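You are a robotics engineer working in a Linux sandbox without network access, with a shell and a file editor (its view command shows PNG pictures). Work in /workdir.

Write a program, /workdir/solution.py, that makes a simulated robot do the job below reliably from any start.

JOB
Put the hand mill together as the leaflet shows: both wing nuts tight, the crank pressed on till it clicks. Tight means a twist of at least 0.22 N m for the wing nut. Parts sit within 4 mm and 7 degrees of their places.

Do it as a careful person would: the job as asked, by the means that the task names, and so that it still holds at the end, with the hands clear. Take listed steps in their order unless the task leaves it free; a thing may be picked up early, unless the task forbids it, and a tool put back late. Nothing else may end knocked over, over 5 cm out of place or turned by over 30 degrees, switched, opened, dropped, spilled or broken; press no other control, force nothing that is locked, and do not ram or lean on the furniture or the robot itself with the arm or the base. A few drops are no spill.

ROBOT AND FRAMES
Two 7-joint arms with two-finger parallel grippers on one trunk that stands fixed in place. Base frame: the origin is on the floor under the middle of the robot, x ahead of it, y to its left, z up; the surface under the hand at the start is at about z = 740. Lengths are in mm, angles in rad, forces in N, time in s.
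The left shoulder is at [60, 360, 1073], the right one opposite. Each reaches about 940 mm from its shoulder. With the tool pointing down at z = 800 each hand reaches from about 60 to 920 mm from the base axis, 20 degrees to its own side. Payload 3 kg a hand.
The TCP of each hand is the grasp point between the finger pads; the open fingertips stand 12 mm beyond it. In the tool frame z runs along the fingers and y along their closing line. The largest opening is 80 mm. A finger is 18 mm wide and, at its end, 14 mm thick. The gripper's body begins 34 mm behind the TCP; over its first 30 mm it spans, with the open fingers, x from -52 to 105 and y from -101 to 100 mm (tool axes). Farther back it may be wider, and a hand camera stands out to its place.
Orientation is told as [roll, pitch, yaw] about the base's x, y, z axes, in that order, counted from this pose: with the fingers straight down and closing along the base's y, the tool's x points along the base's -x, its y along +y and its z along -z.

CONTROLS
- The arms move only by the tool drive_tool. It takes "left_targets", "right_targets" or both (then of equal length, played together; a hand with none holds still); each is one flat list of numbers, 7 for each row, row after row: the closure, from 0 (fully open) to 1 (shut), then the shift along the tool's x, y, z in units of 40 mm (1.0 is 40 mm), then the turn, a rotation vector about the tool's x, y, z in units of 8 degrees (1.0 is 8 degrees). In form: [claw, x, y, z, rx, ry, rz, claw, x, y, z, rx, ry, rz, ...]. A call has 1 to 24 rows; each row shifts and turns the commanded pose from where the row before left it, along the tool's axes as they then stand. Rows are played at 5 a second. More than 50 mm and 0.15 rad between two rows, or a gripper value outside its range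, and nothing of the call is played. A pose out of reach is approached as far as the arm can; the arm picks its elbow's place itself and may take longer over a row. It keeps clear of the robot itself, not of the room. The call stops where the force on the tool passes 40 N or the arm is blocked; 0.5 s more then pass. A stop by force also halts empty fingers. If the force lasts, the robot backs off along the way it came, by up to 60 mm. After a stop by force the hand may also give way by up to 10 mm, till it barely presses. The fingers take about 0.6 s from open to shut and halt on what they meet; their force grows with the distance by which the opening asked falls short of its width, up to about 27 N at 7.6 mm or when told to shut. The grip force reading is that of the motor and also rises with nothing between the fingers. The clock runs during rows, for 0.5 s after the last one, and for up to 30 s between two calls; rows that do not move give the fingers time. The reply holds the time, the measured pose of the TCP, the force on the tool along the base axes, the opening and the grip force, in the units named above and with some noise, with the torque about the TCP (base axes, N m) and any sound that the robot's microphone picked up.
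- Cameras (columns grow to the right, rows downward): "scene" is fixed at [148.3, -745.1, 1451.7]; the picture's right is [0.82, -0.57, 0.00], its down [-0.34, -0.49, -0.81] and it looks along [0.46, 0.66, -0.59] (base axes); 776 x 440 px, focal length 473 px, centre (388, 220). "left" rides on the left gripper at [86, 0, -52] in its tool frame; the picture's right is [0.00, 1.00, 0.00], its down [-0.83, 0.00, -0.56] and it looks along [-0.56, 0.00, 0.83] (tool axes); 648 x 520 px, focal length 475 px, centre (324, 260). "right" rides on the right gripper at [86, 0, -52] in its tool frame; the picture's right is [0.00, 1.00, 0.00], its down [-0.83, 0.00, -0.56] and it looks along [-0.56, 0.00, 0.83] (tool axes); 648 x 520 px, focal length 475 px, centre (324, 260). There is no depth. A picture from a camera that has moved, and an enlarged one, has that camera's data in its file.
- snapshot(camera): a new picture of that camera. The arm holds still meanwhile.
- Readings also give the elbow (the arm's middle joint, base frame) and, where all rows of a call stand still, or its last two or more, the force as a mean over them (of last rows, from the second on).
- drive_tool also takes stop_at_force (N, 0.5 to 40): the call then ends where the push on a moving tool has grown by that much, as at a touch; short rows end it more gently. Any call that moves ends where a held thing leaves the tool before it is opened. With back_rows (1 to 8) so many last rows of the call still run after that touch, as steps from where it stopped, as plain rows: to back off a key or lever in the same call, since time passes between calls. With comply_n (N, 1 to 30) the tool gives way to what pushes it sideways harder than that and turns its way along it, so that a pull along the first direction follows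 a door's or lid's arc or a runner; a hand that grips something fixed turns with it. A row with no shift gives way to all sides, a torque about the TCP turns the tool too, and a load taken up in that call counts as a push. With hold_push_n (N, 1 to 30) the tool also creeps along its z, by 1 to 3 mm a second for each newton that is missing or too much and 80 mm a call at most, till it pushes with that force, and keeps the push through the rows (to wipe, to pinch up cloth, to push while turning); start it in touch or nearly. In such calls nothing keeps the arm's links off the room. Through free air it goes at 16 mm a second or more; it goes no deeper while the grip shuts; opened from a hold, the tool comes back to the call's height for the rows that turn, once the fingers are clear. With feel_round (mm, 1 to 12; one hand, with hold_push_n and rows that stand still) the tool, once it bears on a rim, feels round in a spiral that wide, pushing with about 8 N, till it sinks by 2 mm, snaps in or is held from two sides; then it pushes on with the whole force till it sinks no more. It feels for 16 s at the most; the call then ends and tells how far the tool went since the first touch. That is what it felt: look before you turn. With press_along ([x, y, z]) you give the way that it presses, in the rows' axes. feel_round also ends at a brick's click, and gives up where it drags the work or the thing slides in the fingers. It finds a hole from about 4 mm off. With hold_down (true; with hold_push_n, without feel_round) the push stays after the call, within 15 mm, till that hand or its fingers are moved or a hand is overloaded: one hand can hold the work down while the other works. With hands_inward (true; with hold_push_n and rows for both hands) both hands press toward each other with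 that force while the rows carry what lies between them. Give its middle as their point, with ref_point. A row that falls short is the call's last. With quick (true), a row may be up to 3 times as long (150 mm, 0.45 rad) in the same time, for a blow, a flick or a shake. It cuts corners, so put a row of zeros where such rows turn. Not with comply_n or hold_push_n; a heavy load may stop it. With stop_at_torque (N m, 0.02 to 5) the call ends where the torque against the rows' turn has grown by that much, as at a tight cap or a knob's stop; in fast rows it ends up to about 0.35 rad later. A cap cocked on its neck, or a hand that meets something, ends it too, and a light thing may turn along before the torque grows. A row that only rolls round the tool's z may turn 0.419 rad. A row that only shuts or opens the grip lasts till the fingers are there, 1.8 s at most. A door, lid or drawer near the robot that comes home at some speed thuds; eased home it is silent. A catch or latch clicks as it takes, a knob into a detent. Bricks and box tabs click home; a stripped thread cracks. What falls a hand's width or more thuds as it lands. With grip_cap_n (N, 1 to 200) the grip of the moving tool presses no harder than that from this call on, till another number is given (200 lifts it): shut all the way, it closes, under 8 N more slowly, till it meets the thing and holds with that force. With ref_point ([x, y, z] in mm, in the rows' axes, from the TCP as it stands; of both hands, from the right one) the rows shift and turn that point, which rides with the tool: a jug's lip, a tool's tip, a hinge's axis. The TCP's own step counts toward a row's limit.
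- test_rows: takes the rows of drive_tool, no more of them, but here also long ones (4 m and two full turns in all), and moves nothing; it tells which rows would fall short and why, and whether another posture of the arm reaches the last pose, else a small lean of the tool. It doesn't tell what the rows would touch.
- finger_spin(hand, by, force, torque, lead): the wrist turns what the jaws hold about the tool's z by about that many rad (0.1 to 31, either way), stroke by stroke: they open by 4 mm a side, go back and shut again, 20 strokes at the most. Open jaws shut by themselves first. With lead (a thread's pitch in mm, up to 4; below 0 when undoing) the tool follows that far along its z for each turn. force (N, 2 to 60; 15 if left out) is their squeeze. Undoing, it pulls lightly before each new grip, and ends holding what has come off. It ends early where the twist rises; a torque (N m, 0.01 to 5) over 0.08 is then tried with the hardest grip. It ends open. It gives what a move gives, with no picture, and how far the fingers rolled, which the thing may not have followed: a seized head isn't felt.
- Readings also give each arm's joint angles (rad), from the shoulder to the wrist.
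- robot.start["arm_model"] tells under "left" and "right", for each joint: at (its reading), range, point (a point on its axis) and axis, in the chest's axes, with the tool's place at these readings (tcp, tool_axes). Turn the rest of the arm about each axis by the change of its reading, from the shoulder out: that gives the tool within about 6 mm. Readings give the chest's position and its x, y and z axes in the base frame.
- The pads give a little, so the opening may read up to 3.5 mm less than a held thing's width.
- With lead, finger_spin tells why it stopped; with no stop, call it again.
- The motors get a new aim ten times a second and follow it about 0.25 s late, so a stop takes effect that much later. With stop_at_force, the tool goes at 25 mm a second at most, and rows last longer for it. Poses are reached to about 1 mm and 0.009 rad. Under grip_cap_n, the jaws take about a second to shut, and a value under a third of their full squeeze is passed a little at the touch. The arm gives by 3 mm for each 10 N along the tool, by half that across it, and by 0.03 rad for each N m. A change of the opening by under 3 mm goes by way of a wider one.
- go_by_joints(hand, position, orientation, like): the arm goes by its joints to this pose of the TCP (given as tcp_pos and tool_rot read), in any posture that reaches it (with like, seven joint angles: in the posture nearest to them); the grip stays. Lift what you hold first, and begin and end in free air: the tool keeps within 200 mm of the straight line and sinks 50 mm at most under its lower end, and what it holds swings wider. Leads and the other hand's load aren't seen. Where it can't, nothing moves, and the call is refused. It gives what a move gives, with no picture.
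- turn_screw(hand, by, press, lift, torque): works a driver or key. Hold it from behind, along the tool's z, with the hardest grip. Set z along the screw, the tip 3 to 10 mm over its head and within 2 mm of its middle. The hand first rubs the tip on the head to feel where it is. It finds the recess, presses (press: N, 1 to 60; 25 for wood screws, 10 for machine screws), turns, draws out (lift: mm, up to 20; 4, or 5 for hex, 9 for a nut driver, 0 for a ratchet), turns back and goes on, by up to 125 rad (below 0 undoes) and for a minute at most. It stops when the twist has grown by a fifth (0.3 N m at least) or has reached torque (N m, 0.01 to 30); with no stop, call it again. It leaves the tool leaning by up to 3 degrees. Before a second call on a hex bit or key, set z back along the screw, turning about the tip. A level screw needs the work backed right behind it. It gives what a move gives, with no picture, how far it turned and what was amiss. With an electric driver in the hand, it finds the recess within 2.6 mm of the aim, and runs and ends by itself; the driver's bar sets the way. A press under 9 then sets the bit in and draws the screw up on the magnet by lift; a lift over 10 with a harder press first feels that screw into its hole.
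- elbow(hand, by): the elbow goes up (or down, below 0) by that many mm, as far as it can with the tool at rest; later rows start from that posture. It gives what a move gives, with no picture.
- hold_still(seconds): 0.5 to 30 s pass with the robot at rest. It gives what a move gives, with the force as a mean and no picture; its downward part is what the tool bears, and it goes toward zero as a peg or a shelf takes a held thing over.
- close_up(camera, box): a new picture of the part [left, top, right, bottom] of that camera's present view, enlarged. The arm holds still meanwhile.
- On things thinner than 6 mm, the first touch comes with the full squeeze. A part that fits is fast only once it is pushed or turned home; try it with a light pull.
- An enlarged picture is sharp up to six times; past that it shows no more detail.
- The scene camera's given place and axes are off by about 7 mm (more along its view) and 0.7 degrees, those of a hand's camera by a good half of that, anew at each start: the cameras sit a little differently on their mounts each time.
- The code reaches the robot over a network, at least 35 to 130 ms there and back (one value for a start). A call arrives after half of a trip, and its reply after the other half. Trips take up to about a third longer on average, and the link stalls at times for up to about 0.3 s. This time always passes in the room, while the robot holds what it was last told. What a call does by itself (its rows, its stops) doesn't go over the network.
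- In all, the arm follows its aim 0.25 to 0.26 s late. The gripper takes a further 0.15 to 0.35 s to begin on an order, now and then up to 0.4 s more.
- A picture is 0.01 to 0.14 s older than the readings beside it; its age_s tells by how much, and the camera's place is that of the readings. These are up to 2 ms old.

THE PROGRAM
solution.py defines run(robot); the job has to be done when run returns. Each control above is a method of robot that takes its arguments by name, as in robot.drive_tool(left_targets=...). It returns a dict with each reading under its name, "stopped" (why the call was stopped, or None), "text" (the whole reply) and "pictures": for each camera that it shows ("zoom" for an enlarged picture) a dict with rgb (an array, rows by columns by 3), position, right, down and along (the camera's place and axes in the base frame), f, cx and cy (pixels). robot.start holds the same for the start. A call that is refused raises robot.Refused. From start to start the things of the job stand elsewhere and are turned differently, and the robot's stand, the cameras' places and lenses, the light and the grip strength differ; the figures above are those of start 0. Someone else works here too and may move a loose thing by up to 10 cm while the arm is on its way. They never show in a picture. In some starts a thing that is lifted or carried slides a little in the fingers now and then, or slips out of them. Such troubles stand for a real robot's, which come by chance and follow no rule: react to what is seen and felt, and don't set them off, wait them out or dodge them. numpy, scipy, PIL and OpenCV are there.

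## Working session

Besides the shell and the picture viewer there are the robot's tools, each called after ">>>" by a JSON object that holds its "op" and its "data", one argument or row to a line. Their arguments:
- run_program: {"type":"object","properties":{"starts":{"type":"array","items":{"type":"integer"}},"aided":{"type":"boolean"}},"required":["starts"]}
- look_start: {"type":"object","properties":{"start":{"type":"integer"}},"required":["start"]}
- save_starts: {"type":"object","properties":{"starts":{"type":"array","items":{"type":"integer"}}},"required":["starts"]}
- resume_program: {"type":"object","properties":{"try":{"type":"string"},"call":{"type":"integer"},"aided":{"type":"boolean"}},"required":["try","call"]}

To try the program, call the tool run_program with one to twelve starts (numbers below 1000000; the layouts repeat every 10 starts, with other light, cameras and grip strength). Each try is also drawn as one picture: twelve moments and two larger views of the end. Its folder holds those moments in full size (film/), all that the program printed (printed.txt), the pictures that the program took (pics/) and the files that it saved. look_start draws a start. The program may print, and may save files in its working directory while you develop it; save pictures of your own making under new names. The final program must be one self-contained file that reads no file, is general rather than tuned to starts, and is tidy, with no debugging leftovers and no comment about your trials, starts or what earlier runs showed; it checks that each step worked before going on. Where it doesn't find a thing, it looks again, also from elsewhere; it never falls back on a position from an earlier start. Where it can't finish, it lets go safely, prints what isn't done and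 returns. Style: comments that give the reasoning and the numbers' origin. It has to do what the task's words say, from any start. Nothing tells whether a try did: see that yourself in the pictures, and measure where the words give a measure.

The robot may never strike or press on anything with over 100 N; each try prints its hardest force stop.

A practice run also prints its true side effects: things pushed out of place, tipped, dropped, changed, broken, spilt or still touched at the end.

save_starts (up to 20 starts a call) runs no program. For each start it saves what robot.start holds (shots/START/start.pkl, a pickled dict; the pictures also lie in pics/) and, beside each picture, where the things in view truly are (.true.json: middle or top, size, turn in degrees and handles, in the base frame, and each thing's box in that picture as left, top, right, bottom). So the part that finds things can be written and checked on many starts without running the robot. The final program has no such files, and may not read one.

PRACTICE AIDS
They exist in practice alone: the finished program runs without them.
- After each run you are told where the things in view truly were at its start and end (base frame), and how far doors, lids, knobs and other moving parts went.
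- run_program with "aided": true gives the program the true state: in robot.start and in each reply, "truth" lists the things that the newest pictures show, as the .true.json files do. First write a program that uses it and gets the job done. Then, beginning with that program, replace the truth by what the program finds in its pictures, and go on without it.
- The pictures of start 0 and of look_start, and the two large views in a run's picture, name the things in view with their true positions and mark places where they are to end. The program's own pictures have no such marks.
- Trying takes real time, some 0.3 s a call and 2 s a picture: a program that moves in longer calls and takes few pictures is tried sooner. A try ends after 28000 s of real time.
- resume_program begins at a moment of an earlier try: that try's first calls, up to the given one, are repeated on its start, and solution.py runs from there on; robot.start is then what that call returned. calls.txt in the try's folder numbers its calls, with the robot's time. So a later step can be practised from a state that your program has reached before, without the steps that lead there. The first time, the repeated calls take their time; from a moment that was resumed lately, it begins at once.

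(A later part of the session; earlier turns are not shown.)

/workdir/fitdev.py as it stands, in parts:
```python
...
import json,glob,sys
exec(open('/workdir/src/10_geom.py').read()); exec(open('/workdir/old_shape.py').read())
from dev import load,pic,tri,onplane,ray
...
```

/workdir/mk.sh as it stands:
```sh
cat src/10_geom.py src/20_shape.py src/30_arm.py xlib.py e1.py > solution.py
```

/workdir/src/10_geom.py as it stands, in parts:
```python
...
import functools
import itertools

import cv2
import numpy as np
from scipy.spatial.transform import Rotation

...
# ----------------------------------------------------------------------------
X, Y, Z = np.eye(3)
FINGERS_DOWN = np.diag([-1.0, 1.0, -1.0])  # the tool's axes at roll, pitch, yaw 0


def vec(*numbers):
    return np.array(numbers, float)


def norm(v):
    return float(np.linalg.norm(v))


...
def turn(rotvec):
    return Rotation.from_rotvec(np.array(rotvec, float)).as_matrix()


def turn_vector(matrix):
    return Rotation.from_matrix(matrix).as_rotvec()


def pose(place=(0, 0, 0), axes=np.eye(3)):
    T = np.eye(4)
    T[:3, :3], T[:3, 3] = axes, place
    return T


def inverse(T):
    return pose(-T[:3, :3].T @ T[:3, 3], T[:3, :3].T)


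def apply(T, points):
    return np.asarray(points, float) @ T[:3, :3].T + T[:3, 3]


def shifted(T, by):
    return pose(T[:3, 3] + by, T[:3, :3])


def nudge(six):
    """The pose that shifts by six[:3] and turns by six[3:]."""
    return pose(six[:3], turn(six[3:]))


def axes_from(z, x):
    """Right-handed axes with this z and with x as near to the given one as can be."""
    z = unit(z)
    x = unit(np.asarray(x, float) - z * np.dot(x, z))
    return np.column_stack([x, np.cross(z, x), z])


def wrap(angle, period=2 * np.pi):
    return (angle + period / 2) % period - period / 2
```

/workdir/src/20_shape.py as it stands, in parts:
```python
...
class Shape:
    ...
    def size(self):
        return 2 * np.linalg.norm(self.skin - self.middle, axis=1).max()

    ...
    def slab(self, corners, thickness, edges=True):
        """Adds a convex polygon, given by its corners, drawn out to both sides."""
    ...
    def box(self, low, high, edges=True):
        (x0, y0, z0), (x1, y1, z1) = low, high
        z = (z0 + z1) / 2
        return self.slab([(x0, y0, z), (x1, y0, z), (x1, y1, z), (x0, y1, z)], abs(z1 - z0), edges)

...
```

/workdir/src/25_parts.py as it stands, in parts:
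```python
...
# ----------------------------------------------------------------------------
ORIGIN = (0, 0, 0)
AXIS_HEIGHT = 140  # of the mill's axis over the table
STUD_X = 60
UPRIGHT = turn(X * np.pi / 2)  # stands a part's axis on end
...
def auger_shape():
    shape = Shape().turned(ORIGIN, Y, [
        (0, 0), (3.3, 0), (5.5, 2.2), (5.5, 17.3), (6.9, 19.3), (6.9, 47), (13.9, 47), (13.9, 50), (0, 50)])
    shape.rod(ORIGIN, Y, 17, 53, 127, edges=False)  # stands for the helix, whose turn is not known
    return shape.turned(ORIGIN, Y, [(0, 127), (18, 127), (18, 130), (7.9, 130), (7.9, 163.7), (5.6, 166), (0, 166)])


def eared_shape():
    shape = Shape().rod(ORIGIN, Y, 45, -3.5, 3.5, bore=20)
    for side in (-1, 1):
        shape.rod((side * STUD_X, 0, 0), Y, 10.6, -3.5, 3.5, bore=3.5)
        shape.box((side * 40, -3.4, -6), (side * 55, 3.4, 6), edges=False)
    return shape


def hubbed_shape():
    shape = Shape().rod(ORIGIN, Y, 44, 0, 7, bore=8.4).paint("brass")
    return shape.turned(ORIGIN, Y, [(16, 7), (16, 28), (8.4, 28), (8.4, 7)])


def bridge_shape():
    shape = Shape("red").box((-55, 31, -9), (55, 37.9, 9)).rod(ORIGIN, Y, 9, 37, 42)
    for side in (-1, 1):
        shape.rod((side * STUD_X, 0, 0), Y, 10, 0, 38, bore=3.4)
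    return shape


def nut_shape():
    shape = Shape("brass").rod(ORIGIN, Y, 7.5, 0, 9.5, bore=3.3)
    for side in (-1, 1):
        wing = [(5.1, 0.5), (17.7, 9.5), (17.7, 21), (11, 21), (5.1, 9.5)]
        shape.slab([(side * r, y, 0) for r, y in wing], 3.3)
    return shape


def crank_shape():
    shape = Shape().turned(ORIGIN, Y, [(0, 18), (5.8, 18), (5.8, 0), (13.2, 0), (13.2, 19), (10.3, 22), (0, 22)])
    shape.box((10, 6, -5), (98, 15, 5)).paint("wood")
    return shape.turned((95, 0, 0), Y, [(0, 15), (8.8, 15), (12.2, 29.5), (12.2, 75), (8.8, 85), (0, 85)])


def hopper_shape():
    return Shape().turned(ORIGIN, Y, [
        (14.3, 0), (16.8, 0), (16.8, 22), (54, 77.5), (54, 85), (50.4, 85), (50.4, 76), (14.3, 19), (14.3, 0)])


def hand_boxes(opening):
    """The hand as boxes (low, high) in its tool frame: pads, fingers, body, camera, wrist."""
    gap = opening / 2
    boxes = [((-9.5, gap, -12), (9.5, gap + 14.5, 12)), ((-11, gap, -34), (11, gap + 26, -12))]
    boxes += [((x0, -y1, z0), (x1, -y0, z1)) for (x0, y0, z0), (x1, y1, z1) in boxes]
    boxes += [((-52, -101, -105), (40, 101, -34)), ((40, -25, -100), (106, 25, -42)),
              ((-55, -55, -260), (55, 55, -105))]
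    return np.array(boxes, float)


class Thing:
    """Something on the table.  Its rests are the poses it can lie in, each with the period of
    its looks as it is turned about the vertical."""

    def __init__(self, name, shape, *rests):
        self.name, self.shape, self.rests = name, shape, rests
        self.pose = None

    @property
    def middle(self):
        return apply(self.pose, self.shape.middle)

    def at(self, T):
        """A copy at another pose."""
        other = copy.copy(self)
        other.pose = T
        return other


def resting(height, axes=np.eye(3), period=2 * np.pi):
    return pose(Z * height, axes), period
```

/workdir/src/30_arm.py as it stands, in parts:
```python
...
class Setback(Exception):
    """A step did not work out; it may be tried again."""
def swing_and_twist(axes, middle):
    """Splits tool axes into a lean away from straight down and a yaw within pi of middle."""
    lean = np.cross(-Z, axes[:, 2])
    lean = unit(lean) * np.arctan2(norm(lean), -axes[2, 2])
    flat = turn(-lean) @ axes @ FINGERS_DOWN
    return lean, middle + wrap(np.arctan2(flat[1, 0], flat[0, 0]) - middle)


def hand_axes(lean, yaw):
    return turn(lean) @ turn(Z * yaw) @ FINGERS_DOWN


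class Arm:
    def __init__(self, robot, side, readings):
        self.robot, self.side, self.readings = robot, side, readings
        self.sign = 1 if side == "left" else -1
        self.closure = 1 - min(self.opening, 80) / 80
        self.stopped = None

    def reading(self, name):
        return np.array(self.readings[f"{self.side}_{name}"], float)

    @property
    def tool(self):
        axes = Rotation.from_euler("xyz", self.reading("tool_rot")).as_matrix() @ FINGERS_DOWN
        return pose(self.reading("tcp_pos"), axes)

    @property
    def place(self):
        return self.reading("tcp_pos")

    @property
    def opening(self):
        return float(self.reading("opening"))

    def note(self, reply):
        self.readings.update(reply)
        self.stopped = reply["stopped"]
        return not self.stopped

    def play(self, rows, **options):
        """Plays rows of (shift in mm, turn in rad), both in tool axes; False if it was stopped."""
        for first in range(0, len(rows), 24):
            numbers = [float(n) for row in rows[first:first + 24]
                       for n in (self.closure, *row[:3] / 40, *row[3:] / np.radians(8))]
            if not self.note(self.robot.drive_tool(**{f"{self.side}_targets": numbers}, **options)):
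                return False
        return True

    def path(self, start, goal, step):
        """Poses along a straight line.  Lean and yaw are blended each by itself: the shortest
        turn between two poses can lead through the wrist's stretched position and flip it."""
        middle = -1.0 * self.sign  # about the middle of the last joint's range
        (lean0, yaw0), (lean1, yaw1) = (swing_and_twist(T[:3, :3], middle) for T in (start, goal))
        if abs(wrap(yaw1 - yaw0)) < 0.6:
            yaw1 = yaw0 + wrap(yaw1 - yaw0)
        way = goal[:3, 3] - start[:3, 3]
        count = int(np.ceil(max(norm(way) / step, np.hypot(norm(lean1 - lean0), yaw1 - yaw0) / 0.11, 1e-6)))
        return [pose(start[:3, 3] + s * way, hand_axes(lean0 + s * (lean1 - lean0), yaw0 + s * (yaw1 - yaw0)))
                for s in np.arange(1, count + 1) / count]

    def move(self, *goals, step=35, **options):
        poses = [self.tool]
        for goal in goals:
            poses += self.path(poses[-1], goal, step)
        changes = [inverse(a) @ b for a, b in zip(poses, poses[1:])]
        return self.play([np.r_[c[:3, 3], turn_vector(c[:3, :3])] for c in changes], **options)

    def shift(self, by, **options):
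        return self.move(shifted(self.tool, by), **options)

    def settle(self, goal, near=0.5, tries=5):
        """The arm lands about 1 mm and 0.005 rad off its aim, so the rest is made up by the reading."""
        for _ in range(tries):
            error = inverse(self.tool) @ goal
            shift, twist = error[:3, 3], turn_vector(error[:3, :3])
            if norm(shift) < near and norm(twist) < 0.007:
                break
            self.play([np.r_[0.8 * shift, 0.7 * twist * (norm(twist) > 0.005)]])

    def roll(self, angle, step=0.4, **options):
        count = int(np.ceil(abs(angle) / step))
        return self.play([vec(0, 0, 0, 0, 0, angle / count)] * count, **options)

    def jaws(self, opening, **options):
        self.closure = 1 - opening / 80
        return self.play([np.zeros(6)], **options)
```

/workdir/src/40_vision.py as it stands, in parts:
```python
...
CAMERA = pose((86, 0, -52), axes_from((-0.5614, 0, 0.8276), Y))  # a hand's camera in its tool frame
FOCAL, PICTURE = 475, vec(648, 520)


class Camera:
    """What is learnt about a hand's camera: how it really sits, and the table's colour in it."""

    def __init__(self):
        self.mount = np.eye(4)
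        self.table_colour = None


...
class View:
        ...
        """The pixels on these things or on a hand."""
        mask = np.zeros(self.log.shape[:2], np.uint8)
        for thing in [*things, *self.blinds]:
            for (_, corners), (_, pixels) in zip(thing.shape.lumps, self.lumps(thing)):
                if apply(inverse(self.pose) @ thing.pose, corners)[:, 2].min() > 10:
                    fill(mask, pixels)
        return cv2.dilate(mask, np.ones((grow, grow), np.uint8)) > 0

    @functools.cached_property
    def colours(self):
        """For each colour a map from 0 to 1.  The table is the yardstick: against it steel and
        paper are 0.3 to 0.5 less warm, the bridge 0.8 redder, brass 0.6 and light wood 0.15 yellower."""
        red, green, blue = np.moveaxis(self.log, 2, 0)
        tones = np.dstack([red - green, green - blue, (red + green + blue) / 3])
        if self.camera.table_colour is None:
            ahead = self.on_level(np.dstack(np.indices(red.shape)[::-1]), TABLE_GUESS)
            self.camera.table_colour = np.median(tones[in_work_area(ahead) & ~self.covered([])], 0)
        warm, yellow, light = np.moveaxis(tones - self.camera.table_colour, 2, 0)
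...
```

```bash
cd /workdir; python3 - <<'E'
s=open('src/10_geom.py').read()
s=s.replace("import itertools\n","import itertools\nimport re\n").replace("from scipy.spatial.transform","from scipy.spatial import cKDTree\nfrom scipy.spatial.transform")
s=s.replace("X, Y, Z = np.eye(3)\n","X, Y, Z = np.eye(3)\nORIGIN = np.zeros(3)\n").replace("def pose(place=(0, 0, 0), axes","def pose(place=ORIGIN, axes")
s=s.replace('''def nudge(six):''','''def backed(tool, by):
    """The tool drawn back along its fingers."""
    return shifted(tool, -by * tool[:3, 2])


def rolled(T, angle):
    """T turned about its own y, which is the axis of the mill and of every part."""
    return T @ pose(ORIGIN, turn(Y * angle))


def distance(A, B):
    return norm(A[:3, 3] - B[:3, 3])


def angle_between(a, b):
    return float(np.arctan2(norm(np.cross(a, b)), np.dot(a, b)))


def nudge(six):''')
open('src/10_geom.py','w').write(s)

s=open('src/20_shape.py').read()
s=s.replace("    @property\n    def middle","    @functools.cached_property\n    def middle").replace("    @property\n    def size","    @functools.cached_property\n    def size")
open('src/20_shape.py','w').write(s)

s=open('src/25_parts.py').read()
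s=s.replace("ORIGIN = (0, 0, 0)\n","")
s=s.replace("shape.slab([(side * r, y, 0) for r, y in wing], 3.3)","shape.slab([(0, y, side * r) for r, y in wing], 3.3)")
s=s.replace('''    return np.array(boxes, float)

''','''    return np.array(boxes, float)


def hand_shape(opening, fingers_only=False):
    shape = Shape()
    for low, high in hand_boxes(opening)[:4 if fingers_only else None]:
        shape.box(low, high, edges=False)
    return shape

''')
open('src/25_parts.py','w').write(s)

s=open('src/30_arm.py').read()
a=s.index("class Arm:")
s=s[:a]+'''class Arm:
    def __init__(self, robot, side, readings):
        self.robot, self.side, self.readings = robot, side, readings
        self.sign = 1 if side == "left" else -1
        self.easy_yaw = -1.1 * self.sign  # the last joint's range reaches 2.6 rad to both sides of it
        self.camera = Camera(readings["pictures"][side])
        self.closure = 1 - min(self.opening, 80) / 80
        self.held = self.grip = self.hold = None  # a part, the grip on it, its pose in the tool frame
        self.heard = ""

    def reading(self, name):
        return np.array(self.readings[f"{self.side}_{name}"], float)

    @property
    def tool(self):
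        axes = Rotation.from_euler("xyz", self.reading("tool_rot")).as_matrix() @ FINGERS_DOWN
        return pose(self.reading("tcp_pos"), axes)

    @property
    def opening(self):
        return float(self.reading("opening"))

    def carrying(self, T):
        """The tool's pose that has the held part at T."""
        return T @ inverse(self.hold)

    def numbers(self, poses):
        steps = [inverse(a) @ b for a, b in zip(poses, poses[1:])]
        return [float(n) for step in steps
                for n in (self.closure, *step[:3, 3] / 40, *turn_vector(step[:3, :3]) / np.radians(8))]

    def follow(self, poses, **options):
        """Plays one row for each pose; False if it was stopped on the way."""
        numbers = self.numbers([self.tool, *poses])
        for first in range(0, len(numbers), 24 * 7):
            reply = self.robot.drive_tool(**{f"{self.side}_targets": numbers[first:first + 24 * 7]}, **options)
            self.readings.update(reply)
            self.heard += " ".join(re.findall("heard: .*", reply["text"]))
            if self.held:
                self.held.pose = self.tool @ self.hold
                if self.opening < 0.6 * self.grip.width:
                    part, self.held = self.held, None
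                    part.lost()
                    raise Setback(f"the {part.name} slipped out of the fingers")
            if reply["stopped"]:
                return False
        return True

    def path(self, goals, step):
        """Poses along straight lines through the goals.  Lean and yaw are blended each by itself:
        the shortest turn between two poses can lead through the wrist's stretched position."""
        poses = []
        for start, goal in zip([self.tool, *goals], goals):
            (lean0, yaw0), (lean1, yaw1) = (swing_and_twist(T[:3, :3], self.easy_yaw) for T in (start, goal))
            if abs(wrap(yaw1 - yaw0)) < 0.6:
                yaw1 = yaw0 + wrap(yaw1 - yaw0)
            way = goal[:3, 3] - start[:3, 3]
            count = int(np.ceil(max(norm(way) / step, np.hypot(norm(lean1 - lean0), yaw1 - yaw0) / 0.11) - 1e-6))
            poses += [pose(start[:3, 3] + s * way, hand_axes(lean0 + s * (lean1 - lean0), yaw0 + s * (yaw1 - yaw0)))
                      for s in np.arange(1, count + 1) / max(count, 1)]
        return poses

    def reaches(self, poses):
        some = poses[::-int(np.ceil(len(poses) / 24))][::-1]
        reply = self.robot.test_rows(**{f"{self.side}_targets": self.numbers([self.tool, *some])})
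        return "every row is in reach" in reply["text"]

    def move(self, *goals, step=15, **options):
        return self.follow(self.path(goals, step), **options)

    def settle(self, goal, near=0.4):
        """The arm lands about 1 mm and 0.005 rad off its aim, so the rest is made up by the reading."""
        for _ in range(5):
            error = inverse(self.tool) @ goal
            shift, twist = error[:3, 3], turn_vector(error[:3, :3])
            if norm(shift) < near and norm(twist) < 0.006:
                break
            self.move(self.tool @ nudge(np.r_[0.8 * shift, 0.7 * twist * (norm(twist) > 0.004)]), step=5)

    def jaws(self, opening, **options):
        self.closure = 1 - opening / 80
        self.follow([self.tool], **options)

    def twist(self, axis):
        """The torque on the tool about an axis; one reading is noisy by 0.025 N m."""
        torques = [self.reading("torque") @ axis]
        for _ in range(3):
            self.follow([self.tool])
            torques.append(self.reading("torque") @ axis)
        return float(np.mean(torques))
'''
open('src/30_arm.py','w').write(s)

s=open('src/40_vision.py').read()
s=s.replace('''FOCAL, PICTURE = 475, vec(648, 520)
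''','''CAMERA_DIP = 0.975  # of its view below the level, when the fingers point down
''')
s=s.replace('''    def __init__(self):
        self.mount = np.eye(4)
        self.table_colour = None
''','''    def __init__(self, picture):
        self.f, self.size = picture["f"], vec(*picture["rgb"].shape[1::-1])
        self.mount = np.eye(4)
        self.table_colour = None

    def box_round(self, tool, point, radius):
        """The part of the picture that shows a ball round a point, for an enlargement."""
        q = apply(inverse(tool @ CAMERA @ self.mount), point)
        half = self.size / 2 * np.clip(2 * radius * self.f / q[2] / self.size[1], 1 / 6, 1)
        middle = np.clip(q[:2] / q[2] * self.f + self.size / 2, half, self.size - half)
        return [int(n) for n in (*middle - half, *middle + half)]


def viewpoint(target, heading, dip, reach):
    """The tool's pose whose camera looks at target from reach mm away."""
    axes = turn(Z * heading) @ turn(Y * (dip - CAMERA_DIP)) @ FINGERS_DOWN
    return pose(target - axes @ (CAMERA[:3, 3] + reach * CAMERA[:3, 2]), axes)
''')
open('src/40_vision.py','w').write(s)
E
cat > src/27_grips.py <<'E'


class Grip:
    """The tool's pose in a part's frame, with the opening to come with and the width to be met.
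    The part is mounted turned by roll about its axis; with no roll the grip only serves to move it."""

    def __init__(self, place, along, camera, opening, width, cost=0.0, roll=0.0):
        self.pose = pose(place, axes_from(along, camera))
        self.opening, self.width, self.cost, self.roll = opening, width, cost, roll


def leaning(angle, towards=-Y, down=-Z):
    return np.cos(angle) * down + np.sin(angle) * towards


ANY_TURN = np.arange(24) * np.pi / 12
HALF_TURN = (0, np.pi)


class Part(Thing):
    """A loose part.  Along its axis, counted from its home, it meets the mill at entry and is
    brought on to release (a stop up to leeway short of that will do), where the jaws open to let_go.
    twins are the turns about its axis that make no difference to it.  push is where its back is
    pushed home from there: (y, z, opening).  watch is the other hand's view: (target, heading, dip, reach)."""
    side, twins, push = "left", HALF_TURN, None
    watch = vec(0, 55, 0), np.pi / 2, 0.65, 350
    force = 5  # ends the sliding on; a good fit takes 1 to 2 N

    def __init__(self, name, shape, home, grips, *rests):
        super().__init__(name, shape, *rests)
        self.home, self.grips = home, grips
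        self.on_mill = self.done = False
        self.last_seen = None

    def lost(self):
        self.last_seen, self.pose, self.on_mill = self.middle, None, False


class Auger(Part):
    twins, entry, release, leeway, let_go, push, force = ANY_TURN, 132, 30, 12, 50, (166, 0, 0), 8

    def __init__(self):
        # Held at its last flight, so that most of it is in the housing when the fingers get there.
        grips = [Grip((0, 118, 0), leaning(lean), Y, 60, 36, abs(lean - 0.35)) for lean in (0.2, 0.35, 0.5)]
        grips += [Grip((0, 90, 1), leaning(lean), side * Y, 55, 35, 1, None)
                  for lean in (-0.5, 0, 0.5) for side in (-1, 1)]
        super().__init__("auger", auger_shape(), pose((0, -132, 0)), grips, resting(18))


def in_rack(height):
    return resting(height, turn(-Z * 0.5), 1.0)


class EaredPlate(Part):
    twins, entry, release, leeway, let_go, push = (0,), 59.5, 23, 14, 14, (3.5, 0, 44)

    def __init__(self):
        # Pinched high on its face.  The hand leans back, which keeps it off the leaflet behind the rack.
        grips = [Grip((-10, 0, 33), leaning(lean, X), -X, 35, 7, 0.7 - lean) for lean in (0.7, 0.35, 0)]
        super().__init__("eared plate", eared_shape(), pose((0, 3.5, 0)), grips, in_rack(47.4))


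class HubbedPlate(Part):
    twins, entry, release, leeway, let_go, push = (0,), 27, 16.5, 2.5, 12, (28, 11, 0)

    def __init__(self):
        grips = [Grip((-14, 3.5, 39), leaning(lean, X), -X, 25, 7, 0.7 - lean) for lean in (0.7, 0.35, 0)]
        super().__init__("hubbed plate", hubbed_shape(), pose((0, 7, 0)), grips, in_rack(46.4))


class Bridge(Part):
    # The far boss has a long lever on the fingers, hence the low force.
    entry, release, leeway, let_go, push, force = 52.5, 8, 20, 27, (42, 0, 0), 4

    def __init__(self):
        # By a boss: behind the bar there is no room for a finger on the mill.
        grips = [Grip((side * STUD_X, 17, 5), leaning(lean), Y, 40, 19, lean + 0.2 * side)
                 for side in (-1, 1) for lean in (0.17, 0.35, 0.5)]
        grips += [Grip((side * STUD_X, 19, 6), leaning(lean), way * Y, 36, 19, 1, None)
                  for side in (-1, 1) for way in (-1, 1) for lean in (-0.5, 0, 0.5)]
        grips += [Grip((x, 34.5, 6), leaning(lean, X), way * X, 30, 7, 1, None)
                  for x in (-30, 30) for way in (-1, 1) for lean in (-0.5, 0, 0.5)]
        super().__init__("bridge", bridge_shape(), pose((0, 7, 0)), grips, resting(10))


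class WingNut(Part):
    # It slides on till the thread begins, 6 mm from its seat; the thread's pitch is 1 mm.
    entry, release, leeway, let_go, force = 14.5, 3.5, 4.5, 48, 4
    thread = 6.0

    def __init__(self, side):
        # By the hub, with the wings between the fingers.  The leaning grips get it out from under the mill.
        grips = [Grip((0, 14, 0), -Y, Z, 30, 14)]
        for lean, skew in itertools.product((-0.5, 0, 0.45, 0.85), (-0.45, 0, 0.45, np.pi / 2)):
            across = turn(Y * skew) @ Z
            grips.append(Grip((0, 16.5, 0), leaning(lean, across, -Y), across,
                              *((50, 35) if skew > 1 else (34, 14)), 1 + abs(lean) + abs(skew), None))
        super().__init__("wing nut", nut_shape(), pose((side * STUD_X, 45, 0)), grips, resting(0, UPRIGHT, np.pi))
        self.watch = vec(side * STUD_X, 60, 0), np.pi / 2, 0.8, 330


class Crank(Part):
    # Its catch takes at 5 to 10 N.
    side, twins, entry, release, leeway, let_go, force = "right", (0,), 18, -6, 12, 40, 14
    watch = vec(20, -140, 0), -0.84, 0.84, 380

    def __init__(self):
        # By the handle, whichever side is up.  The lean keeps the hand off the crank's arm when that hangs down.
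        grips = [Grip((95, 58, 4 * up), leaning(0.42, down=-up * Z), Y, 45, 23.5, 0, roll)
                 for up, roll in ((1, 0), (-1, np.pi))]
        grips += [Grip((x, 10.5, 3 * up), leaning(lean, X, -up * Z), way * X, 35, 9, 1, None)
                  for x in (45, 65) for up in (-1, 1) for way in (-1, 1) for lean in (-0.4, 0, 0.4)]
        super().__init__("crank", crank_shape(), pose((0, -114, 0), turn(X * np.pi) @ turn(Y * 0)), grips,
                         resting(12.7), resting(12.7, turn(Y * np.pi)))
        for grip in grips[:2]:
            grip.roll = np.pi - grip.roll if False else grip.roll


class Hopper(Part):
    side, twins, entry, release, leeway, let_go = "right", ANY_TURN, 25.5, 0, 8, 20
    watch = vec(0, -48, 60), -0.97, 0.65, 330

    def __init__(self):
        # Its mouth is wider than the jaws, so it is pinched at the rim.
        grips = [Grip((0, 88, 52), -Y, -way * X, 20, 3.2, 0.2 * (way < 0)) for way in (1, -1)]
        super().__init__("hopper", hopper_shape(), pose((0, -48, 26.5), UPRIGHT), grips, resting(0, UPRIGHT, 0.1))
E
python3 - <<'E'
s=open('/workdir/src/27_grips.py').read()
s=s.replace("""pose((0, -114, 0), turn(X * np.pi) @ turn(Y * 0)), grips,""","""pose((0, -114, 0), turn(Z * np.pi)), grips,""").replace("""        for grip in grips[:2]:
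            grip.roll = np.pi - grip.roll if False else grip.roll
""","")
open('/workdir/src/27_grips.py','w').write(s)
E
```

```text
(no output)
```

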